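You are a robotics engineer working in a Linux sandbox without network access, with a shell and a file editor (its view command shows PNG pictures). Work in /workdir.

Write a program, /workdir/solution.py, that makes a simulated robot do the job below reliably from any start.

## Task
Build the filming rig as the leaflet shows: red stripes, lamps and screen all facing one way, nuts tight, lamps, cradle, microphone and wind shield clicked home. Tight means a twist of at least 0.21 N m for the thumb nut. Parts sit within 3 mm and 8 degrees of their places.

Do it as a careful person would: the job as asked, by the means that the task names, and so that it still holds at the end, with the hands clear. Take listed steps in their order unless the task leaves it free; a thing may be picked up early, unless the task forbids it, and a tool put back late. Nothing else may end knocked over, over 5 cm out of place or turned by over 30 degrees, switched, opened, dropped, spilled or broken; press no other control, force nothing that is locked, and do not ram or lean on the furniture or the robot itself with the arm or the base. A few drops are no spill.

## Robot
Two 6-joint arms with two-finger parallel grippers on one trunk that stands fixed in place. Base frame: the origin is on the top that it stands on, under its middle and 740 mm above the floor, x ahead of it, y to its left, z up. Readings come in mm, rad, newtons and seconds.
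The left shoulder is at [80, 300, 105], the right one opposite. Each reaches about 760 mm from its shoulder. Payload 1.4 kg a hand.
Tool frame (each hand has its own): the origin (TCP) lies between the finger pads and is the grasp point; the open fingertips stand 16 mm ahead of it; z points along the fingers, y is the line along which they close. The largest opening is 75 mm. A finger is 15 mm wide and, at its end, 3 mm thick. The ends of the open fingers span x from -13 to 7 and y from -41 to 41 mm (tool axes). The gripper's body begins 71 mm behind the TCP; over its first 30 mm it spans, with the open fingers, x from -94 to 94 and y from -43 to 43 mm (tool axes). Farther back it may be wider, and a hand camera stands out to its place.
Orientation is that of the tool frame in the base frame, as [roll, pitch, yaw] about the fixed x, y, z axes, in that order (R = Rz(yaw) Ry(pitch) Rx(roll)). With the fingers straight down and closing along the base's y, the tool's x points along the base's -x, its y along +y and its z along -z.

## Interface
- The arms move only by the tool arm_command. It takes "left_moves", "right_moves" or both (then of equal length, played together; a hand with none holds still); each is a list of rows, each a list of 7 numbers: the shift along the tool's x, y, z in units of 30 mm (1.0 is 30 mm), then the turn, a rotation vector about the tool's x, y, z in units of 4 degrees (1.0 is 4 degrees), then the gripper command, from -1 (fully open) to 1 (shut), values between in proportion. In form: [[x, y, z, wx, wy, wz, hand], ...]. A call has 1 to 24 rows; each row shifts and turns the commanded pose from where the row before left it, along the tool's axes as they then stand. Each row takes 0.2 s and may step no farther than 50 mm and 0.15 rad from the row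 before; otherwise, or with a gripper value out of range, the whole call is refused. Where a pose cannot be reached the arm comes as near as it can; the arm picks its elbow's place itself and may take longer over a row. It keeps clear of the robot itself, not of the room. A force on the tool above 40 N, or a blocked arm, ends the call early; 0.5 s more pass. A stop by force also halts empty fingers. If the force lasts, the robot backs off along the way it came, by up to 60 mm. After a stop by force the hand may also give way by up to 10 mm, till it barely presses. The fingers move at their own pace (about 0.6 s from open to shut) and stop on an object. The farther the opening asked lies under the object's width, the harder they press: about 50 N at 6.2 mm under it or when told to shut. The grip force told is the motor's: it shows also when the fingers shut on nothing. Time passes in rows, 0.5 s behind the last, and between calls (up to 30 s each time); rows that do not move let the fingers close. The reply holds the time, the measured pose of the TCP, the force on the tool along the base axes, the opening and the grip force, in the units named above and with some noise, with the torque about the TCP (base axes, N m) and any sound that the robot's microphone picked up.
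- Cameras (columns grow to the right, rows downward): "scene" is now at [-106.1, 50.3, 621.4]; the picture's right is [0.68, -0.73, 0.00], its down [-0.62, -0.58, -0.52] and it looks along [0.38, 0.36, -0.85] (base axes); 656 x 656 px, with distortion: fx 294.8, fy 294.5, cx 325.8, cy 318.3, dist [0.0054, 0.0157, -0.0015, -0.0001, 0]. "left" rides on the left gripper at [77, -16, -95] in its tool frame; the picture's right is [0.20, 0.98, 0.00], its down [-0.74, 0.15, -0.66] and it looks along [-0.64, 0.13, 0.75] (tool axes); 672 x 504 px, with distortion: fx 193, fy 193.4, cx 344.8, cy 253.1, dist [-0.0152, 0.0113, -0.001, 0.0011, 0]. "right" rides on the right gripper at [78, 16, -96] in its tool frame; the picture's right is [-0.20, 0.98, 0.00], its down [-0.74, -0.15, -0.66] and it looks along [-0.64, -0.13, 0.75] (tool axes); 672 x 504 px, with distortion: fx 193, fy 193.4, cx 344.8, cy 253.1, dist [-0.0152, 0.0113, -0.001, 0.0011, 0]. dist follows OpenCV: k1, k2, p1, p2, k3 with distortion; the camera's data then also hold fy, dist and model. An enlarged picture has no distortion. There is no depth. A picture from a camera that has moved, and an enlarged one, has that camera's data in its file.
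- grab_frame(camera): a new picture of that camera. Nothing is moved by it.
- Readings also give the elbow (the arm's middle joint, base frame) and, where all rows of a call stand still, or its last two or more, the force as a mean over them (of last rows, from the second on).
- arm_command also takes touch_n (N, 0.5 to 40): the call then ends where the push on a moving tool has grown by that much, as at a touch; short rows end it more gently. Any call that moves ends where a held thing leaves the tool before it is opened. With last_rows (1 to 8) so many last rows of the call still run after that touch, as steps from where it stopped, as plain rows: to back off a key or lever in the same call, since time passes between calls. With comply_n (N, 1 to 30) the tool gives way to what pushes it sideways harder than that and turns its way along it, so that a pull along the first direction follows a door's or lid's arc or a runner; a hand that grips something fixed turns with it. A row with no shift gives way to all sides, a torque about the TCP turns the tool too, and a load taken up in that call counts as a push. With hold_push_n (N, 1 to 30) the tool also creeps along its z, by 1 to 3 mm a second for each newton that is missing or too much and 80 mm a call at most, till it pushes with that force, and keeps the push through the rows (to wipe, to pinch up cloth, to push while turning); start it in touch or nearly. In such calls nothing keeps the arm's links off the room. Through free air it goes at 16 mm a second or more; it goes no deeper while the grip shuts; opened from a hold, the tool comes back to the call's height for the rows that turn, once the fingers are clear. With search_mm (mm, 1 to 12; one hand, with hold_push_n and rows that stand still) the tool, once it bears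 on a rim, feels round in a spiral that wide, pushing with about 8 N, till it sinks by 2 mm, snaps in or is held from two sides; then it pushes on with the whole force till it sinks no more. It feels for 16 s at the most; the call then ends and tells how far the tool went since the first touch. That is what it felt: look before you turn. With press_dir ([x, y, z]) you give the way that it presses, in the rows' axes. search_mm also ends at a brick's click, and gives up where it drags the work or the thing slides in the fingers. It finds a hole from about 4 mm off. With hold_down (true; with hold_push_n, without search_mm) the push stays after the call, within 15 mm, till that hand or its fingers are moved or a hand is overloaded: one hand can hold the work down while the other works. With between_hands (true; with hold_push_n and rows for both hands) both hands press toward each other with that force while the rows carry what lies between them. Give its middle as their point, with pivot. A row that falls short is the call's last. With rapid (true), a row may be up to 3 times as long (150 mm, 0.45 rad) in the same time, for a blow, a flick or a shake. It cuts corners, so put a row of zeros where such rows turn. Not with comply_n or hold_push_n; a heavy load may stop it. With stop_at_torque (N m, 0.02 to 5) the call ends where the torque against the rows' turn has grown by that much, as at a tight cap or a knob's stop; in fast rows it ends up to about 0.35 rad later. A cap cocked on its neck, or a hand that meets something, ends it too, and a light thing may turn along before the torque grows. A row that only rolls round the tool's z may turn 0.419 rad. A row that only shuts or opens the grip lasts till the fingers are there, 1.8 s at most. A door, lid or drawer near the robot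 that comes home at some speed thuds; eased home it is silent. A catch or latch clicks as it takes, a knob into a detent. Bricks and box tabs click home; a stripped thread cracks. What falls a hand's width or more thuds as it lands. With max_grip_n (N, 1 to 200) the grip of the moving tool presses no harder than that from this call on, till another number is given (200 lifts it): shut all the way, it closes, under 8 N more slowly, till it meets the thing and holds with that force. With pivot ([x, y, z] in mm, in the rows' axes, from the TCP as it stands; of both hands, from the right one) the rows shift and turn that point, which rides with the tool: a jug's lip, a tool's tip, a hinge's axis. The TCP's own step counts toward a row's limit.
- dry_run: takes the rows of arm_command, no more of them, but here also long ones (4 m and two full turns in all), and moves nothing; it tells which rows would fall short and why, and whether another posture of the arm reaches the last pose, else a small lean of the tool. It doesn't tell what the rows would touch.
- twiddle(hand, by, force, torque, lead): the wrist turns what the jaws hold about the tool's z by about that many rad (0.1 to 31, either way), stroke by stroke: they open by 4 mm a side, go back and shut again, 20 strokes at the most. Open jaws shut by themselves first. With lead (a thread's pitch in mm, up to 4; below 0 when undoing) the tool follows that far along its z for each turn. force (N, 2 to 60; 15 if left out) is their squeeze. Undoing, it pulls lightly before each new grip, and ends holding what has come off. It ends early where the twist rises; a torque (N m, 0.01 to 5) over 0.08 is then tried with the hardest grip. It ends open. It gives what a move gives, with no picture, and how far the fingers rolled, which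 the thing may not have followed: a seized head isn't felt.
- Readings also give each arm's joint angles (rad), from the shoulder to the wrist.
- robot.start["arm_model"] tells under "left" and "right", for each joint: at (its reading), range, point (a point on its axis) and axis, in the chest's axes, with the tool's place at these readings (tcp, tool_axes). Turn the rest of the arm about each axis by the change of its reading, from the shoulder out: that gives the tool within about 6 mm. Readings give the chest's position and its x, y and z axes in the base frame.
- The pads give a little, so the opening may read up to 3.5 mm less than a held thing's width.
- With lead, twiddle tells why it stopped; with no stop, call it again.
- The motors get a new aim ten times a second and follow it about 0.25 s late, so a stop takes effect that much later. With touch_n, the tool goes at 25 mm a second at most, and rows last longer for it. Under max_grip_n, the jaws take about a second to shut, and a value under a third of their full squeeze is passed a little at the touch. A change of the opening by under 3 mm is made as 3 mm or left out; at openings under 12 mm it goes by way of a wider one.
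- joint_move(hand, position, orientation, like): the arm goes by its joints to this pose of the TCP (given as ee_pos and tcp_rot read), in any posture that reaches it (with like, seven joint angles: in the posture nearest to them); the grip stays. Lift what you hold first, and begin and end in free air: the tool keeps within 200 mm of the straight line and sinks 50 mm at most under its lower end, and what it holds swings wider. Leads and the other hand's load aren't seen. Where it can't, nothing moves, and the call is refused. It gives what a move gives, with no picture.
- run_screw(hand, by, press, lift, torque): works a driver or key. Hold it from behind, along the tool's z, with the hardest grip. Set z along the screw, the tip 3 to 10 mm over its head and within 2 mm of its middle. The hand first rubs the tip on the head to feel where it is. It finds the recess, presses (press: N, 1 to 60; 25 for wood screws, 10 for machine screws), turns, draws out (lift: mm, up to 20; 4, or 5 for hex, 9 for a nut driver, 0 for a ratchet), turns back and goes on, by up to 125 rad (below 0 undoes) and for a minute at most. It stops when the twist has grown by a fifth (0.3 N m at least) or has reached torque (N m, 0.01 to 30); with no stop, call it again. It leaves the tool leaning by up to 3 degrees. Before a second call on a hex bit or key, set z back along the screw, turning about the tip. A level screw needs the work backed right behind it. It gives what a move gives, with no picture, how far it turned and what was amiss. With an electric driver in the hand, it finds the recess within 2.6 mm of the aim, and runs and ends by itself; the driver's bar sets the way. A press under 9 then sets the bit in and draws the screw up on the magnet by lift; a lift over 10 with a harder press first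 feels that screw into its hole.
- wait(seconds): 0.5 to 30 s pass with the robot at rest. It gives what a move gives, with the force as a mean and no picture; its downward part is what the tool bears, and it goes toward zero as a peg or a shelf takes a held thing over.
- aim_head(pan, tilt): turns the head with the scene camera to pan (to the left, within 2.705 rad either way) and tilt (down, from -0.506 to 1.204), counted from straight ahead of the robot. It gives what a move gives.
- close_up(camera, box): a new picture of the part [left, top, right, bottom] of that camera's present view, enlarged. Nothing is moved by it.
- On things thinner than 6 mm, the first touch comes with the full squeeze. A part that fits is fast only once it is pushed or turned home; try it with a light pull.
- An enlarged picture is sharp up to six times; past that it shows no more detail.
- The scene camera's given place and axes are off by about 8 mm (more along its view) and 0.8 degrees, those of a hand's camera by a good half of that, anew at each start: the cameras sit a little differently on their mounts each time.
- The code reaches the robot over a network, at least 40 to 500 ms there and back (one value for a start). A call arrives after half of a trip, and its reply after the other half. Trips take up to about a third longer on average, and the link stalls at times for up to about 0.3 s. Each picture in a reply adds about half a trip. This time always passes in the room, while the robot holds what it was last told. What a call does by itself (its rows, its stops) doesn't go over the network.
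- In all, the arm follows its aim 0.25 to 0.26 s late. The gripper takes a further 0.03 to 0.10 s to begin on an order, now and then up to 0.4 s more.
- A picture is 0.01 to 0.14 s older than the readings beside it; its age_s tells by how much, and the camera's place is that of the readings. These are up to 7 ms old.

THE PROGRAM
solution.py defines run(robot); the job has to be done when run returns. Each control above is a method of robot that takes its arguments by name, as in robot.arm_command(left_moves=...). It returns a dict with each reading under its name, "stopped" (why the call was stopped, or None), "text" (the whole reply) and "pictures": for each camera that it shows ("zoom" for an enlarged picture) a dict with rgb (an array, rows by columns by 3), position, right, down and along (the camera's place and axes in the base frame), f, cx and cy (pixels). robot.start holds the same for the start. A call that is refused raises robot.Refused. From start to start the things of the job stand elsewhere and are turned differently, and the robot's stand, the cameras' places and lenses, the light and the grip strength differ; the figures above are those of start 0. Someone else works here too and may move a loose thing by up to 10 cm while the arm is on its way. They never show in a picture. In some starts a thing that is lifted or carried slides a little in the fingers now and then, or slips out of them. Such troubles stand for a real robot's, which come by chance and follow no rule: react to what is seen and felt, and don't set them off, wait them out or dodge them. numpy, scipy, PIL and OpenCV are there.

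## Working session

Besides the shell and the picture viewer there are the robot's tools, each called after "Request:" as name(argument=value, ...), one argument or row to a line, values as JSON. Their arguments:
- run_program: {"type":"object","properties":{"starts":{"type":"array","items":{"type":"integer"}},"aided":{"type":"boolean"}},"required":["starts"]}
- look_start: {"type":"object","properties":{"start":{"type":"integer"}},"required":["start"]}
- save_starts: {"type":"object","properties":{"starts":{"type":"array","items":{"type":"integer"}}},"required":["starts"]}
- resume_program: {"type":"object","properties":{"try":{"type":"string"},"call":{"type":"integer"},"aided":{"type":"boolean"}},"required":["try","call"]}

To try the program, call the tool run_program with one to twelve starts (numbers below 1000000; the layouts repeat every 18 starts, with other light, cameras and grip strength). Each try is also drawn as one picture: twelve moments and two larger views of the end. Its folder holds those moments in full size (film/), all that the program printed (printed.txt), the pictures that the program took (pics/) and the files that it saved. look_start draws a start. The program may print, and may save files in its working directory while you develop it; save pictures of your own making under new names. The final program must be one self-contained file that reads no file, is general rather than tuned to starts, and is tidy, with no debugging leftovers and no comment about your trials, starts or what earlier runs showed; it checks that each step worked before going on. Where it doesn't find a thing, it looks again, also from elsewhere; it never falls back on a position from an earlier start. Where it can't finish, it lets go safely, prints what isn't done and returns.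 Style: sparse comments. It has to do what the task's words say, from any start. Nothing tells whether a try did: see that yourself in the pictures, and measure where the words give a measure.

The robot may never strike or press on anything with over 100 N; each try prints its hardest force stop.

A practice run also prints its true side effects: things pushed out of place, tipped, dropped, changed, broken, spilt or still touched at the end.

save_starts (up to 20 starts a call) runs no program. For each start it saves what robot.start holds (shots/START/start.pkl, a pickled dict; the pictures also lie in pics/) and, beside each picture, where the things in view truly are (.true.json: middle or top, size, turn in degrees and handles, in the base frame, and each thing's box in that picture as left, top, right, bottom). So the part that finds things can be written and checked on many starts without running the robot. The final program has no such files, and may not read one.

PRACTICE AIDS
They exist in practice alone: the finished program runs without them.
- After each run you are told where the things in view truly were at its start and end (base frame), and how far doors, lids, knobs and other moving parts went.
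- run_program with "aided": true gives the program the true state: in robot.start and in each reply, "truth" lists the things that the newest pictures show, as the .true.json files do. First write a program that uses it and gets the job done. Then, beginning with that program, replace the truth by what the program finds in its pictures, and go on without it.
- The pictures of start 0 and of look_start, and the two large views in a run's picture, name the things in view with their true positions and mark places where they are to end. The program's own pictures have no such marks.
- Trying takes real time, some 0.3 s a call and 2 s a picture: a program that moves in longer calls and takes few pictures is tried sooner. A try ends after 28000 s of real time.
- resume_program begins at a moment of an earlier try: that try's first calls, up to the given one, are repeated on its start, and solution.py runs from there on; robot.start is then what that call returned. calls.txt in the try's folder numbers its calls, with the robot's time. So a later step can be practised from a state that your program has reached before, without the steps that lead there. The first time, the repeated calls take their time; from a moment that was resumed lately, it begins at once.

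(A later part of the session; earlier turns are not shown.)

```bash
cd /workdir; cat src/30_vision.py src/40_arm.py src/50_world.py
```

```text
def ramp(x, lo, hi):
    return np.clip((x - lo) / (hi - lo), 0, 1)


def paint_match(rgb, paint):
    """How well colours, as fractions of the table's white, match a paint."""
    r, g, b = np.moveaxis(np.log(rgb + 0.03), -1, 0)
    level, warm, pink = (r + g + b) / 3, r - b, r - g
    if paint == "dark":
        return ramp(level, -0.55, -0.85) * ramp(np.abs(warm), 0.65, 0.4)
    if paint == "grey":
        return ramp(level, -0.15, -0.35) * ramp(np.abs(warm), 0.5, 0.3)
    if paint == "light":
        return ramp(level, -1.0, -0.6) * ramp(np.abs(warm), 0.4, 0.25)
    if paint == "red":
        return ramp(pink, 0.25, 0.5) * ramp(g - b, 0.4, 0.25)
    if paint == "wood":
        return ramp(warm, 0.15, 0.3) * ramp(warm, 1.1, 0.85) * ramp(pink, 0.03, 0.1) * ramp(g - b, 0.03, 0.1)
    if paint == "blue":
        return ramp(warm, -0.1, -0.3)
    if paint == "orange":
        return ramp(warm, 0.65, 0.95) * ramp(g - b, 0.3, 0.5)
    if paint == "brass":
        return ramp(warm, 0.4, 0.65) * ramp(g - b, 0.2, 0.4) * ramp(pink, 0.08, 0.16)
    if paint == "yellow":
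        return ramp(g - b, 0.5, 0.9) * ramp(pink, 0.3, 0.2)
    if paint == "mint":
        return ramp(pink, -0.04, -0.13) * ramp(level, -1.6, -1.2)
    return np.ones_like(level)


def pose_of(picture):
    """A camera's pose as the readings have it: x right, y down, z along."""
    return frame(picture["position"], Rotation.from_matrix(np.c_[picture["right"], picture["down"], picture["along"]]).as_matrix())


class View:
    """A picture without distortion, its colours as fractions of white, seen by a camera at rest."""

    def __init__(self, picture, camera, white):
        rgb = np.ascontiguousarray(picture["rgb"])
        self.camera = camera
        self.f = np.array([picture["f"], picture.get("fy", picture["f"])])
        self.c = np.array([picture["cx"], picture["cy"]])
        self.size = np.array(rgb.shape[1::-1])
        if picture.get("dist") is not None:
            K = np.array([[self.f[0], 0, self.c[0]], [0, self.f[1], self.c[1]], [0, 0, 1]])
            maps = cv2.initUndistortRectifyMap(K, np.asarray(picture["dist"], float), None, K, tuple(self.size), cv2.CV_32FC1)
            rgb = cv2.remap(rgb, *maps, cv2.INTER_CUBIC, borderValue=0)
            self.valid = cv2.remap(np.ones(rgb.shape[:2], np.uint8), *maps, cv2.INTER_NEAREST, borderValue=0)
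        else:
            self.valid = np.ones(rgb.shape[:2], np.uint8)
        self.valid = cv2.erode(self.valid, np.ones((9, 9), np.uint8), borderValue=0)
        self.rgb = rgb / np.float32(white)

    @property
    def pose(self):
        return self.camera.pose

    def project(self, points):
        p = apply(inv(self.pose), points)
        return p[..., :2] / np.maximum(p[..., 2:], 1e-3) * self.f + self.c, p[..., 2]

    def inside(self, uv):
        col, row = np.clip(uv, 0, self.size - 1).astype(int).T
        return self.valid[row, col] > 0

    def rays(self, uv):
        d = (np.asarray(uv, float) - self.c) / self.f
        return np.concatenate([d, np.ones_like(d[..., :1])], -1) @ self.pose[:3, :3].T

    def on_plane(self, uv, z):
        d = self.rays(uv)
        return self.pose[:3, 3] + d * ((z - self.pose[2, 3]) / d[..., 2:])


class Edges:
    """The visible edge points of some bodies in a view, and the picture's edges near them."""

    def __init__(self, view, bodies, blockers, most=700):
        eye = view.pose[:3, 3]
        parts = []
        for k, body in enumerate(bodies):
            s = body.shape.samples(apply(inv(body.pose), eye))
            R = body.pose[:3, :3]
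            s = np.c_[apply(body.pose, s[:, :3]), s[:, 3:6] @ R.T, s[:, 6:9] @ R.T, s[:, 9:12] @ R.T,
                      s[:, 12], s[:, 13] + 1000 * k, np.full(len(s), k)]
            uv, depth = view.project(s[:, :3])
            keep = view.inside(uv) & (depth > 25)
            s, uv = s[keep], uv[keep]
            cell = np.floor(uv / 3) @ (1, 1000) + s[:, 13] * 1e6
            parts.append(s[np.sort(np.unique(cell, return_index=True)[1])])
        s = np.vstack(parts)
        hidden = np.zeros(len(s), bool)
        for other in blockers:
            T = inv(other.pose)
            own = np.array([b is other for b in bodies])[s[:, 14].astype(int)]
            for group, lift, margin in ((own, 0.3, -0.05), (~own, 1.2, 0.6)):
                i = np.flatnonzero(group & ~hidden)
                hidden[i] = other.shape.hides(apply(T, s[i, :3] + lift * s[i, 9:12]), apply(T, eye), margin)
        s = s[~hidden]
        tangent = view.project(s[:, :3] + 0.1 * s[:, 3:6])[0] - view.project(s[:, :3])[0]
        s = s[norm(tangent, axis=1) * view.project(s[:, :3])[1] > 0.02 * view.f[0]]
        if len(s) > most:
            per_edge = np.unique(s[:, 13], return_inverse=True, return_counts=True)
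            chance = per_edge[2][per_edge[1]] ** -0.5
            total = np.floor(np.cumsum(np.minimum(1, chance * most / chance.sum())))
            s = s[np.diff(total, prepend=0) > 0]
        self.view, self.points, self.paint, self.owner = view, s[:, :3], s[:, 12], s[:, 14].astype(int)
        self.edge = np.unique(s[:, 13], return_inverse=True)[1]
        self.uv, self.depth = view.project(self.points)
        self.tangent = unit(view.project(self.points + 0.1 * s[:, 3:6])[0] - self.uv)
        n = self.tangent[:, ::-1] * (1, -1)
        side = ((view.project(self.points + 0.1 * s[:, 6:9])[0] - self.uv) * n).sum(1)
        self.normal = n = n * np.where(side < 0, -1, 1)[:, None]
        slope = np.c_[n * view.f, -((self.uv - view.c) * n).sum(1)] / self.depth[:, None]
        self.slope = slope @ view.pose[:3, :3].T

    def jacobian(self):
        return np.c_[self.slope, np.cross(self.points, self.slope)]

    def measure(self, reach, peaks=5):
        """Finds the strongest edges within reach (pixels) along each normal, with the right paint inside."""
        self.step = step = float(np.clip(np.median(reach) / 18, 0.8, 4))
        half = int(min(reach.max() / step, 60)) + 5
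        s = np.arange(-half, half + 1) * step
        image = cv2.GaussianBlur(self.view.rgb, (0, 0), 0.6 * step + 0.2)
        profile = 0
        for t in (-2, -1, 0, 1, 2):
            at = (self.uv + t * max(1, step / 2) * self.tangent)[:, None] + s[:, None] * self.normal[:, None]
            profile = profile + cv2.remap(image, at.astype(np.float32), None, cv2.INTER_LINEAR, borderMode=cv2.BORDER_REPLICATE) / 5
        change = profile[:, 2:] - profile[:, :-2]
        grad = norm(change, axis=2)
        level = np.maximum(profile[:, 2:], profile[:, :-2]).mean(2) + 0.12
        a, b, c = grad[:, :-2], grad[:, 1:-1], grad[:, 2:]
        where = s[2:-2] + step * np.clip(0.5 * (a - c) / np.minimum(a - 2 * b + c, -1e-9), -0.5, 0.5)
        contrast = (b / level[:, 1:-1]) ** 2
        strength = contrast / (contrast + 0.05 ** 2) * (b >= a) * (b > c) * (np.abs(where) < reach[:, None] + 2)
        for k in np.unique(self.paint).astype(int):
            rows = self.paint == k
            match = paint_match(profile[rows], PAINTS[k])
            inner = np.c_[match[:, 5:], match[:, -1]]
            strength[rows] *= 0.05 + 0.95 * np.maximum(match[:, 4:], inner)
        near = strength * (1 - 0.3 * np.abs(where) / (reach[:, None] + 2))
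        best = np.argsort(-near, axis=1)[:, :peaks]
        self.where = np.take_along_axis(where, best, 1).astype(np.float32)
        self.strength = np.take_along_axis(strength, best, 1).astype(np.float32)

    def match(self, shift, width):
        """For rows of predicted shifts: each point's best nearby edge and how well it agrees."""
        agree = self.strength * np.exp(-0.5 * ((self.where - np.float32(shift)[..., None]) / np.float32(width)[:, None]) ** 2)
        best = agree.argmax(-1)
        return self.where[np.arange(len(self.uv)), best], agree.max(-1)


def pose_in(reply, side):
    return frame(reply[side + "_ee_pos"], Rotation.from_euler("xyz", reply[side + "_tcp_rot"]).as_matrix())


class Chain:
    """An arm's kinematics, for many postures at once."""
    JOINTS = [0, 1, 3, 4, 5, 6]

    def __init__(self, start, side):
        model, chest = start["arm_model"][side], np.array(start["chest position"])
        self.mount = inv(pose_in(start, side)) @ pose_of(start["pictures"][side])
        self.at, self.range, point, axis = (np.array(model[key], float)[self.JOINTS]
                                            for key in ("at", "range", "point", "axis"))
        self.point, self.axis = point + chest, unit(axis)
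        self.tool = frame(model["tcp"] + chest, Rotation.from_matrix(np.transpose(model["tool_axes"])).as_matrix())
        self.foot = self.point[0] * (1, 1, 0)

    def forward(self, q):
        """The tool's pose, and a point on each joint's axis with its direction."""
        q = np.asarray(q, float)
        T = np.tile(np.eye(4), q.shape[:-1] + (1, 1))
        points, axes = [], []
        for i, (point, axis) in enumerate(zip(self.point, self.axis)):
            points.append(T[..., :3, :3] @ point + T[..., :3, 3])
            axes.append(T[..., :3, :3] @ axis)
            K, angle = np.cross(np.eye(3), axis), (q[..., i] - self.at[i])[..., None, None]
            turn = np.tile(np.eye(4), q.shape[:-1] + (1, 1))
            turn[..., :3, :3] += np.sin(angle) * K + (1 - np.cos(angle)) * (K @ K)
            turn[..., :3, 3] = point - turn[..., :3, :3] @ point
            T = T @ turn
        return T @ self.tool, np.stack(points, -2), np.stack(axes, -2)

    def solve(self, goals, seed=None):
        """Joint angles for each goal, whatever the joints' ranges; NaN where the arm is too short."""
        goals = np.reshape(goals, (-1, 4, 4))
        if seed is None:
            bearing = np.arctan2(*(goals[:, 1::-1, 3] - self.foot[1::-1]).T)
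            roll = wrap(np.arctan2(-goals[:, 0, 1], goals[:, 1, 1]) - bearing, 2 * np.pi)
            seed = np.c_[-bearing, np.tile((0, 1.7, 1.2, 1.57), (len(goals), 1)), roll]
        q = np.array(np.broadcast_to(seed, (len(goals), 6)))
        for _ in range(25):
            T, points, axes = self.forward(q)
            miss = np.c_[goals[:, :3, 3] - T[:, :3, 3], 200 * rotvec(goals[:, :3, :3] @ T[:, :3, :3].swapaxes(1, 2))]
            if np.abs(miss).max() < 0.005:
                break
            J = np.concatenate([np.cross(axes, T[:, None, :3, 3] - points), 200 * axes], 2)
            step = np.linalg.solve(J @ J.swapaxes(1, 2) + 25 * np.eye(6), J @ miss[..., None])[..., 0]
            q += step / np.maximum(1, np.abs(step).max(1, keepdims=True) / 0.5)
        return np.where(np.abs(miss).max(1, keepdims=True) < 0.1, q, np.nan)

    def room(self, q):
        """How far the joints are from their limits, in degrees."""
        return np.nan_to_num(np.minimum(q - self.range[:, 0], self.range[:, 1] - q).min(-1), nan=-9) / DEG

    def load(self, q):
        """A rough measure of gravity's torque at each joint, in N m."""
        T, points, axes = self.forward(q)
        hand = T[..., :3, :3] @ (-40, 0, -110) + T[..., :3, 3]
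        lumps = [(points[..., 1:3, :].mean(-2), 13, 1), (points[..., 2:4, :].mean(-2), 10, 2),
                 (points[..., 4, :], 4.5, 3), (points[..., 5, :], 4, 4), (hand, 6, 5)]
        return sum((np.cross(at[..., None, :] - points, -EZ * weight / 1000) * axes).sum(-1) * (np.arange(6) <= joint)
                   for at, weight, joint in lumps)

    def self_gap(self, q):
        """How much room the camera and the gripper's body have from the arm's foot and upper arm."""
        T, points, _ = self.forward(q)
        marks = np.array([self.mount[:3, 3]] + [(x, y, -85) for x in (-85, -40, 0) for y in (-35, 35)])
        marks = marks @ T[..., :3, :3].swapaxes(-1, -2) + T[..., None, :3, 3]
        gaps = []
        for a, b, radius in ((points[..., 1:2, :], points[..., 2:3, :], (62,) + (76,) * 6),
                             (self.foot, self.foot + 105 * EZ, (83,) + (93,) * 6)):
            along = np.clip(((marks - a) * (b - a)).sum(-1) / ((b - a) ** 2).sum(-1), 0, 1)
            gaps.append((norm(marks - a - along[..., None] * (b - a), axis=-1) - radius).min(-1))
        return np.minimum(*gaps)


class Body:
    """A thing whose pose is known relative to its parent; local is None until it has been found."""

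    def __init__(self, kind, slot, parent=None, local=None):
        self.kind, self.shape, self.slot = kind, SHAPES[kind], slot
        self.parent, self.local, self.share, self.misses = parent, local, np.nan, 0

    @property
    def pose(self):
        return self.local if self.parent is None else self.parent.pose @ self.local

    @property
    def root(self):
        return self if self.parent is None else self.parent.root


class Limb:
    """Where an arm truly is: its readings, corrected by offsets, sag, a fading drift and a tilted stand."""
    DRIFT = np.array([0.15, 0.15, 0.15, 0.25, 0.25, 0.25]) * DEG

    def __init__(self, world, chain):
        self.world, self.chain, self.q, self.errors = world, chain, chain.at, np.zeros((4, 6))
        later = bool(world.limbs)
        self.slot = world.grow(np.r_[np.array([3 * later, 3, 3, 3, 3, 3, 0, 0.2, 0.2, 1, 1, 0]) * DEG, self.DRIFT,
                                     8 * later, 8 * later, 4, DEG, DEG, 0])
        world.limbs.append(self)
        self.tool = world.add("tool", local=self.tool_at(self.q))
        self.camera = world.add("camera", self.tool, chain.mount, 4.5, 0.3)
        self.fingers = [world.add(kind, self.tool, frame()) for kind in ("left finger", "right finger")]

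    def bend(self, q):
        return self.errors[0] + self.errors[1] * self.chain.load(q) + self.errors[2]

    def stand(self):
        return twisted(frame(), self.errors[3], self.chain.foot)

    def tool_at(self, q):
        return self.stand() @ self.chain.forward(q + self.bend(q))[0]

    def joints_for(self, poses, seed=None):
        """The joint readings at which the tool truly has these poses."""
        true = self.chain.solve(inv(self.stand()) @ np.reshape(poses, (-1, 4, 4)), seed)
        return true - self.bend(true - self.bend(true))

    def update(self, reading):
        q = self.chain.solve(reading, self.q)[0]
        self.fade(np.exp(-norm(q - self.q) / 0.6))
        self.q, self.tool.local = q, self.tool_at(q)

    def fade(self, keep):
        cov, drift = self.world.cov, slice(self.slot.start + 12, self.slot.start + 18)
        self.errors = self.errors * np.c_[[1, 1, keep, 1]]
        cov[drift] *= keep
        cov[:, drift] *= keep
        cov[drift, drift] += np.diag(self.DRIFT ** 2 * (1 - keep ** 2))

    def open_to(self, gap):
        for finger, sign in zip(self.fingers, (-1, 1)):
            finger.local = frame(EY * sign * gap / 2)

    def motion(self):
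        _, points, axes = self.chain.forward(self.q + self.bend(self.q))
        joints = np.c_[np.cross(points, axes), axes].T
        return np.c_[joints, joints * self.chain.load(self.q), joints, carrier(frame(self.chain.foot))]


class World:
    """One Kalman filter over the arms' errors, the cameras' mounts and the poses of all things."""

    def __init__(self):
        self.cov, self.limbs, self.bodies = np.zeros((0, 0)), [], []

    def grow(self, sigma):
        self.cov = block_diag(self.cov, np.diag(np.square(sigma)))
        return slice(len(self.cov) - len(sigma), len(self.cov))

    def add(self, kind, parent=None, local=None, shift=0, turn=0):
        body = Body(kind, self.grow(np.zeros(6)), parent, local)
        self.bodies.append(body)
        self.loosen(body, shift, turn)
        return body

    def known(self):
        return [b for b in self.bodies if b.root.local is not None]

    def family(self, body):
        return [body] + [b for child in self.bodies if child.parent is body for b in self.family(child)]

    def loosen(self, body, shift, turn, axes=None):
        """Adds doubt to a body's pose, in mm and degrees, in its own frame or in the given one."""
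        root = np.diag(np.r_[np.broadcast_to(shift, 3), np.broadcast_to(turn, 3) * DEG])
        if axes is not None:
            root = carrier(inv(body.pose) @ axes) @ root
        self.cov[body.slot, body.slot] += root @ root.T

    def put(self, body, parent, local, shift, turn):
        """Forgets where a body was and sets it at a place."""
        body.parent, body.local = parent, local
        self.cov[body.slot], self.cov[:, body.slot] = 0, 0
        self.loosen(body, shift, turn)

    def attach(self, body, parent):
        """Hands a body over to another parent, with all that is known of its pose."""
        change = np.eye(len(self.cov))
        change[body.slot] = np.linalg.solve(carrier(body.pose), self.motion(body) - self.motion(parent))
        body.local = body.pose if parent is None else inv(parent.pose) @ body.pose
        body.parent = parent
        self.cov = change @ self.cov @ change.T

    def motion(self, body):
        """How a body's twist about the base frame's origin follows from a change of the state."""
        G = np.zeros((6, len(self.cov)))
        while body is not None:
            G[:, body.slot] = carrier(body.pose)
            for limb in self.limbs:
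                if body is limb.tool:
                    G[:, limb.slot] = limb.motion()
            body = body.parent
        return G

    def relative(self, body, other, point):
        """How a body shifts at a point, and turns, relative to another one as the state changes."""
        return carrier(frame(-np.asarray(point))) @ (self.motion(body) - self.motion(other))

    def nudge(self, change):
        for b in self.known():
            b.local = b.local @ frame(change[b.slot][:3], rot(change[b.slot][3:]))
        for limb in self.limbs:
            limb.errors = limb.errors + change[limb.slot].reshape(4, 6)
            limb.tool.local = limb.tool_at(limb.q)

    def measure(self, rows, miss, sigma):
        """Takes in that rows @ (change of state) is miss."""
        gain = np.linalg.solve(rows @ self.cov @ rows.T + np.diag(np.square(sigma)), rows @ self.cov).T
        self.cov = self.cov - gain @ rows @ self.cov
        self.nudge(gain @ miss)

    def save(self):
        return self.cov.copy(), [limb.errors for limb in self.limbs], [(b.parent, b.local) for b in self.bodies]

    def restore(self, saved):
        self.cov = saved[0].copy()
        for limb, errors in zip(self.limbs, saved[1]):
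            limb.errors = errors
        for b, (parent, local) in zip(self.bodies, saved[2]):
            b.parent, b.local = parent, local

    def ways(self, bodies, camera):
        """The few independent changes of state, one sigma each, that move these bodies in the picture."""
        sigma = np.sqrt(np.diag(self.cov).clip(1e-14))
        values, vectors = np.linalg.eigh(self.cov / np.outer(sigma, sigma))
        root = sigma[:, None] * vectors * np.sqrt(values.clip(0))
        moves = np.vstack([self.relative(b, camera, apply(b.pose, b.shape.corners.mean(0)))
                           * np.repeat([1, np.ptp(b.shape.corners, axis=0).max() / 2], 3)[:, None] for b in bodies])
        _, size, directions = np.linalg.svd(moves @ root, full_matrices=False)
        return root @ directions[size > 0.03].T

    def fit(self, view, bodies, tries=700):
        """Fits bodies to a picture's edges; returns how much of their outlines was found, 0 to 1."""
        first, ways = self.save(), self.ways(bodies, view.camera)
        blockers = [b for b in self.known() if b is not view.camera and "finger" not in bodies[0].kind]
        z, scatter = np.zeros(ways.shape[1]), np.eye(ways.shape[1])
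        rng = np.random.default_rng(0)
        for turn in range(5):
            e = Edges(view, bodies, blockers)
            if len(e.uv) < 12:
                self.restore(first)
                return np.nan
            moves = np.array([(self.motion(b) - self.motion(view.camera)) @ ways for b in bodies])
            J = np.einsum("ij,ijk->ik", e.jacobian(), moves[e.owner])
            sigma = norm(J @ scatter, axis=1)
            scale = view.f[0] / e.depth
            last = turn == 4 or turn > 0 and np.median(sigma / scale) < 0.7
            e.measure(3 * sigma + 2 + 0.5 * scale)
            fine = np.maximum(0.9 * e.step, 0.3 * scale)
            per_edge = np.bincount(e.edge)[e.edge]
            weight = 1 / ((0.5 * e.step) ** 2 + per_edge * (0.15 ** 2 + (0.15 * scale) ** 2))
            vote = per_edge ** -0.5

            def score(dz, width):
                return e.match(dz @ J.T, width)[1] @ vote - 0.25 * ((z + dz) ** 2).sum(1)

            dz = np.zeros((1, len(z)))
            for narrow in () if last else (1, 0.4):
                draws = narrow * rng.normal(size=(tries, len(z))) @ scatter.T + dz[rng.integers(len(dz), size=tries)]
                draws = np.vstack([dz, draws])
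                dz = draws[np.argsort(-score(draws, fine + 0.25 * narrow * sigma))[:12]]
            dz = np.vstack([dz, np.zeros_like(z)])
            for loose in (0.3, 0.2, 0.12, 0.06, 0.03, 0, 0, 0):
                where, agree = e.match(dz @ J.T, fine + loose * sigma)
                w = agree * weight
                H = (J.T * w[:, None]) @ J + np.eye(len(z))
                dz = np.linalg.solve(H, ((w * where) @ J - z)[..., None])[..., 0]
            best = score(dz, fine).argmax()
            z, cov = z + dz[best], np.linalg.inv(H[best])
            scatter = np.linalg.cholesky(3 * cov + 0.25 ** (2 * turn + 2) * np.eye(len(z)))
            self.restore(first)
            self.nudge(ways @ z)
            if last:
                break
        self.cov = self.cov - ways @ (np.eye(len(z)) - cov) @ ways.T
        return float(e.match(J @ dz[best], 1.3 * fine)[1] @ vote / vote.sum())
```

```bash
cd /workdir; cat src/55_motion.py src/60_eye.py
```

```text
class Trouble(Exception):
    """A step that did not work."""


def tool_pose(point, heading, tilt):
    """Fingers down, leaning by tilt toward the heading; the camera is on the side behind."""
    return frame(point, rot(EZ * heading * DEG) @ rot(-EY * tilt * DEG) @ np.diag([-1.0, 1, -1]))


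def cloud(bodies, T):
    """Points on the skin of some bodies, in the frame T."""
    return np.vstack([apply(inv(T) @ b.pose, b.shape.skin) for b in bodies])


class Obstacles:
    def __init__(self, bodies):
        self.items = []
        for b in bodies:
            corners = apply(b.pose, b.shape.corners)
            self.items.append((inv(b.pose), b.shape, corners.min(0), corners.max(0)))

    def gap(self, points, most=20.0):
        """The least distance of some points from the table and these bodies."""
        lo, hi = points.min(0), points.max(0)
        most = min(most, lo[2])
        for T, shape, low, high in self.items:
            reach = max(most, 0)
            if (lo < high + reach).all() and (hi > low - reach).all():
                near = ((points > low - reach) & (points < high + reach)).all(1)
                most = min(most, shape.distance(apply(T, points[near]), reach))
        return most


class Arm(Limb):
    """Moves a tool to true poses, as far as the arm's errors are known.

    The joints are springs, so the arm presses by aiming its joints past a target posture.
    """
    STIFFNESS = np.array([80.0, 80, 80, 10, 10, 10])

    def __init__(self, robot, world, side):
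        super().__init__(world, Chain(robot.start, side))
        self.robot, self.side, self.hand, self.heard = robot, side, -1.0, ""
        self.take(robot.start)
        self.rest()

    @property
    def pose(self):
        return self.tool.pose

    def rest(self):
        """Takes it that the command is where the tool is."""
        self.aim, self.target, self.trim, self.lead = self.read, self.q, np.zeros(6), np.zeros(6)

    def take(self, reply):
        self.reply, self.read, self.gap = reply, pose_in(reply, self.side), reply[self.side + "_finger_gap"]
        self.force = np.array(reply.get(self.side + "_mean force", reply[self.side + "_force"]))
        self.heard += str(reply.get("heard", ""))
        self.update(self.read)
        self.open_to(self.gap)

    def play(self, postures, **options):
        rows = []
        for T in self.chain.forward(np.reshape(postures, (-1, 6)))[0]:
            step = inv(self.aim) @ T
            rows.append([float(v) for v in (*step[:3, 3] / 30, *rotvec(step[:3, :3]) / (4 * DEG), self.hand)])
            self.aim = T
        for i in range(0, len(rows), 24):
            self.take(self.robot.arm_command(**{self.side + "_moves": rows[i:i + 24]}, **options))
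            if self.reply["stopped"]:
                self.rest()
                raise Trouble(self.reply["stopped"])

    def grip(self, gap, **options):
        self.hand = float(np.clip(1 - gap / 37.5, -1, 1))
        self.play(self.target + self.lead, **options)

    def follow(self, poses, push=0.0, at=None):
        """Goes through poses close to each other, and ends pressing down at a point with a force."""
        q = self.joints_for(poses, self.target)
        if not np.isfinite(q).all():
            raise Trouble("a pose is out of reach")
        T, points, axes = self.chain.forward(q[-1] + self.bend(q[-1]))
        torque = (np.cross((T[:3, 3] if at is None else at) - points, -EZ * push / 1000) * axes).sum(1)
        lead = self.trim + torque / self.STIFFNESS
        steps = max(len(q), int(np.abs(lead - self.lead).max() / (2 * DEG)) + 1)
        q = q[np.minimum(np.arange(steps), len(q) - 1)] + np.linspace(self.lead, lead, steps + 1)[1:]
        self.target, self.lead = q[-1] - lead, lead
        self.play(q)

    def move(self, goal, step=10.0, **options):
        start = self.tool_at(self.target)
        twist = between(start, goal)
        n = int(max(norm(twist[:3]) / step, norm(twist[3:]) / (step * 0.006))) + 1
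        self.follow([twisted(start, twist * (k + 1) / n, start[:3, 3]) for k in range(n)], **options)

    def learn(self, gain=0.7):
        """Makes up, from the next move on, for what sag and friction have left of a free move."""
        self.trim = self.trim + gain * (self.target - self.q)

    def settle(self, goal, within=0.6, tries=3):
        for _ in range(tries):
            self.move(goal)
            self.learn()
            if norm(between(self.pose, goal)[:3]) < within:
                break

    def travel(self, goal):
        """Goes by the joints to a pose, around all that is known to stand in the way."""
        end = self.joints_for(goal)[0]
        if self.chain.room(end) < 0:
            raise Trouble("a pose is out of reach")
        legs = [[]]
        for a, b in pairwise(self.route(self.q, end)):
            n = int(1.5 * self.length(a, b) / 36) + 2
            if len(legs[-1]) + n > 24:
                legs.append([])
            t = np.arange(1, n + 1) / n
            legs[-1] += list(a + np.outer(t * t * (3 - 2 * t), b - a))
        self.target, self.trim, self.lead = end, np.zeros(6), np.zeros(6)
        for leg in filter(len, legs):
            self.play(leg)

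    def leaned(self, pose, pivot, axis=None, room=1.5):
        """The pose, leaned outward about a point as far as the wrist needs to reach it."""
        outward = np.cross(pose[:3, 3] - self.chain.foot, EZ)
        axis = unit(outward if axis is None else axis * (axis @ outward))
        poses = [twisted(pose, np.r_[0, 0, 0, axis * lean * DEG], pivot) for lean in np.r_[0:6:0.5, 6:25]]
        rooms = self.chain.room(self.joints_for(poses))
        return poses[np.argmax(rooms >= min(room, rooms.max()))]

    def surroundings(self):
        """Points on the hand and its load, in the tool's frame, and all else that is known."""
        carried = self.world.family(self.tool)
        return cloud(carried, self.pose), Obstacles([b for b in self.world.known() if b not in carried])

    def clearance(self, pose):
        points, room = self.surroundings()
        return room.gap(apply(pose, points))

    def length(self, a, b):
        """How far the tool goes between two postures, with a turn of one radian as 260 mm."""
        T = self.chain.forward(np.linspace(a, b, 9))[0]
        turns = norm(rotvec(T[1:, :3, :3] @ T[:-1, :3, :3].swapaxes(1, 2)), axis=1)
        return 8 * max(norm(np.diff(T[:, :3, 3], axis=0), axis=1).max(), 260 * turns.max())

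    def above(self, q):
        """Ways up from a posture, each a list of postures; the tool leans out where it must."""
        T = self.tool_at(q)
        out = unit((T[:3, 3] - self.chain.foot) * (1, 1, 0))
        ways = [[]]
        for rise in (20, 50, 90, 140, 200):
            poses = [twisted(T, np.r_[rise * EZ + away * out, np.cross(out, EZ) * lean * DEG], T[:3, 3])
                     for away, lean in ((0, 0), (0, 8), (15, 8), (0, 16), (25, 16), (10, 25), (50, 25), (30, 35), (80, 35), (80, 50))]
            found = self.joints_for(poses, q)
            found = found[(self.chain.room(found) > 1) & (self.chain.self_gap(found) > 4)]
            if len(found):
                ways += [way + [found[0]] for way in ways[:3]]
        return ways

    def route(self, start, end, margin=14.0):
        points, room = self.surroundings()
        ends = self.tool_at(np.array([start, end]))
        tight = np.array([room.gap(apply(T, points)) for T in ends]) - 2.5

        @cache
        def slack(a, b):
            q = np.linspace(a, b, int(self.length(a, b) / 10) + 2)
            least = min(0, self.chain.self_gap(q).min() - min(2, self.chain.self_gap(np.array([start, end])).min()))
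            for T in self.tool_at(q):
                away = norm(ends[:, :3, 3] - T[:3, 3], axis=1)
                least = min(least, room.gap(apply(T, points), margin) - min(margin, *(tight + 0.12 * away)))
                if least < -6:
                    break
            return least

        paths = [[start, *up, *down[::-1], end] for up in self.above(start) for down in self.above(end)]
        paths.sort(key=lambda path: norm(np.diff(path, axis=0) * (1, 1, 1, 0.6, 0.4, 0.2), axis=1).sum() + 0.05 * len(path))
        best = -6, None
        for path in paths:
            least = 0
            for a, b in sorted(pairwise(map(tuple, path)), key=lambda leg: norm(np.subtract(*leg))):
                least = min(least, slack(a, b))
                if least <= best[0]:
                    break
            if least > best[0]:
                best = least, path
            if least == 0:
                break
        if best[1] is None:
            raise Trouble("no clear way for the arm")
        return best[1]


SIGNS = {
    "base": (12, range(-180, 180, 6), [("grey", (-66, 54), both(126)), ("red", (59, 67), both(124))]),
    "tray": (20, range(-90, 90, 6), [("wood", both(81), both(91))]),
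    "bar": (14, range(-90, 90, 2), [("red", (13, 18), both(153))]),
    "remote": (18, range(-90, 90, 15), [("grey", both(4), both(4, -11)), ("grey", both(4), both(4, 11))]),
    "nut": (11, [0], [("brass", both(11), both(11))]),
    "shield": (18, [0], [("yellow", both(13), both(13))]),
}
TABLE, CELL = np.array([(-60, -360), (660, 1060)]), 2.0


class Eye:
    """Looks with a hand's camera and tells the world what it sees."""

    def __init__(self, arm):
        self.arm, self.world, self.camera = arm, arm.world, arm.camera
        first = arm.robot.start["pictures"][arm.side]
        self.white = self.table_colour(View(first, self.camera, 1))
        self.lens = View(first, self.camera, self.white)
        self.fit(self.lens, arm.fingers)

    def table_colour(self, view):
        grid = np.mgrid[140:390:5, -300:300:5, 0:1].reshape(3, -1).T + self.arm.chain.foot
        uv, depth = view.project(grid)
        rgb = view.rgb[tuple(uv[view.inside(uv) & (depth > 0)].astype(int).T[::-1])]
        level = rgb.min(1)
        return np.median(rgb[level > np.percentile(level, 55)], axis=0)

    def picture(self, points=None):
        """A new picture, enlarged to hold these points if any are given."""
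        robot, side, size = self.arm.robot, self.arm.side, self.lens.size
        if points is None:
            picture = robot.grab_frame(camera=side)["pictures"][side]
        else:
            uv = self.lens.project(points)[0].clip(0, size)
            half = size * np.clip((np.ptp(uv, axis=0) / size).max() / 2 + 0.02, 1 / 10, 0.5)
            middle = ((uv.min(0) + uv.max(0)) / 2).clip(half, size - half)
            picture = robot.close_up(camera=side, box=[int(v) for v in np.r_[middle - half, middle + half]])["pictures"]["zoom"]
        self.arm.read = pose_of(picture) @ inv(self.arm.chain.mount)
        self.arm.update(self.arm.read)
        return View(picture, self.camera, self.white)

    def fit(self, view, bodies, least=0.35, loosen=None):
        """Fits bodies, also with more doubt if loosen adds some; a poor fit is not taken in."""
        world = self.world
        first = world.save()
        best = world.fit(view, bodies)
        if loosen and not best > 0.85:
            plain = world.save()
            world.restore(first)
            loosen()
            share = world.fit(view, bodies)
            if share > np.nan_to_num(best) + 0.07:
                best = share
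            else:
                world.restore(plain)
        if not best >= least:
            world.restore(first)
        return best

    def in_plain_view(self, view, body):
        uv, depth = view.project(apply(body.pose, body.shape.skin))
        others = [b for b in self.world.known() if b not in self.world.family(body) and b is not self.camera]
        free = self.uncovered(view, others)[tuple(uv.clip(0, view.size - 1).astype(int).T[::-1])]
        return np.mean((free > 0) & (depth > 25) & (depth < 350)) > 0.5

    def uncovered(self, view, bodies):
        """Where the picture is valid and shows none of these bodies."""
        mask = view.valid.copy()
        for b in bodies:
            for _, corners in b.shape.solids:
                uv, depth = view.project(apply(b.pose, corners))
                if (depth > 5).sum() > 2:
                    hull = cv2.convexHull(uv[depth > 5].clip(-3000, 3000).astype(np.int32))
                    cv2.fillConvexPoly(mask, hull, 0)
        return cv2.erode(mask, np.ones((5, 5), np.uint8))

    def sightings(self, view, sign, others):
        """The likeliest (score, x, y, yaw) of a pattern of paints, on a top view of the table."""
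        height, yaws, patches = sign
        x, y = np.meshgrid(*(np.arange(lo, hi, CELL) for lo, hi in TABLE.T))
        uv, depth = view.project(np.dstack([x, y, 0 * x + height]))
        uv = np.where(depth[..., None] > 30, uv, -9).astype(np.float32)
        eye = view.pose[:3, 3]
        seen = cv2.remap(self.uncovered(view, others), uv, None, cv2.INTER_NEAREST, borderValue=0)
        seen = np.float32(seen * (np.hypot(x - eye[0], y - eye[1]) < 1.7 * eye[2]))
        if not seen.any():
            return []
        rgb = cv2.remap(view.rgb, uv, None, cv2.INTER_LINEAR)
        layers = np.float32(np.dstack([seen] + [paint_match(rgb, paint) * seen for paint, _, _ in patches]))
        left, top, w, h = cv2.boundingRect(np.uint8(seen))
        middle, n = np.array([left + w / 2, top + h / 2]), int(np.hypot(w, h) / 2)
        pad = int(max(np.abs([xs, ys]).max() for _, xs, ys in patches) / CELL) + 16
        found = []
        for yaw in yaws:
            R = rot(EZ * yaw * DEG)[:2, :2]
            turned = cv2.warpAffine(layers, np.c_[R, middle - R @ (n + pad, n + pad)], (2 * (n + pad),) * 2,
                                    flags=cv2.INTER_LINEAR | cv2.WARP_INVERSE_MAP)
            sums = cv2.integral(turned, sdepth=cv2.CV_32F)

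            def total(xs, ys, grow, layer):
                (x0, x1), (y0, y1) = np.rint((np.array([xs, ys]) + (-grow, grow)) / CELL + 0.5).astype(int) + pad
                parts = [sums[j:j + 2 * n:2, i:i + 2 * n:2, [0, layer]] for j in (y0, y1) for i in (x0, x1)]
                return parts[0] - parts[1] - parts[2] + parts[3], (x1 - x0) * (y1 - y0)

            score = 1
            for k, (_, xs, ys) in enumerate(patches):
                gap = 4 + 0.04 * min(np.ptp(xs), np.ptp(ys))
                (inner, area), (near, near_area), (far, far_area) = (total(xs, ys, i * gap, k + 1) for i in range(3))
                ring, ring_area = far - near, far_area - near_area
                on = inner[..., 1] / np.maximum(inner[..., 0], 0.7 * area)
                off = ring[..., 1] / np.maximum(ring[..., 0], 1)
                score = score * (on - 1.6 * off).clip(0) ** (1 / len(patches)) * (ring[..., 0] > 0.4 * ring_area)
            score = np.float32(score)
            for i, j in np.argwhere((score > 0.2) & (score == cv2.dilate(score, np.ones((9, 9)))))[:50]:
                found.append((score[i, j], *TABLE[0] + CELL * (middle + R @ (2 * j - n, 2 * i - n)), yaw))
        apart = []
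        for sighting in sorted(found, reverse=True):
            at = np.array(sighting[1:3])
            if np.abs(at - TABLE).min() > 110 and all(norm(at - other[1:3]) > 25 + (pad - 16) * CELL / 2 for other in apart):
                apart.append(sighting)
        return [sighting for sighting in apart[:3] if sighting[0] > 0.55 * apart[0][0]]

    def find(self, view, body):
        """Searches a picture for a thing that stands on the table."""
        world = self.world
        first, group = world.save(), world.family(body)
        others = [b for b in world.known() if b not in group and b is not self.camera]
        best = 0.46, first
        for _, x, y, yaw in self.sightings(view, SIGNS[body.kind], others):
            turns = {"tray": (0, 90, 180, 270), "bar": (0, 180), "remote": (0, 180)}.get(body.kind, (0,))
            for turn in sorted(turns, key=lambda turn: abs(wrap(yaw + turn))):
                world.restore(first)
                pose = frame((x, y, 0), yaw=yaw + turn)
                if body.kind == "bar" and turn:
                    pose = pose @ frame((-30.4, 0, 0))
                world.put(body, None, pose, (60, 60, 0), (0, 0, 0 if body.kind in ("nut", "shield") else 20))
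                across = np.linalg.svd([pose[:3, 3] - self.camera.pose[:3, 3]])[2][1:]
                rows = world.relative(body, self.camera, pose[:3, 3])
                world.measure(np.vstack([across @ rows[:3], rows[5]]), np.zeros(3), (4, 4, 4 * DEG))
                share = world.fit(view, group, tries=1500)
                if share > best[0] + 0.04:
                    best = share, world.save()
                if best[0] > 0.62:
                    break
        world.restore(best[1])
        return best[1] is not first
```

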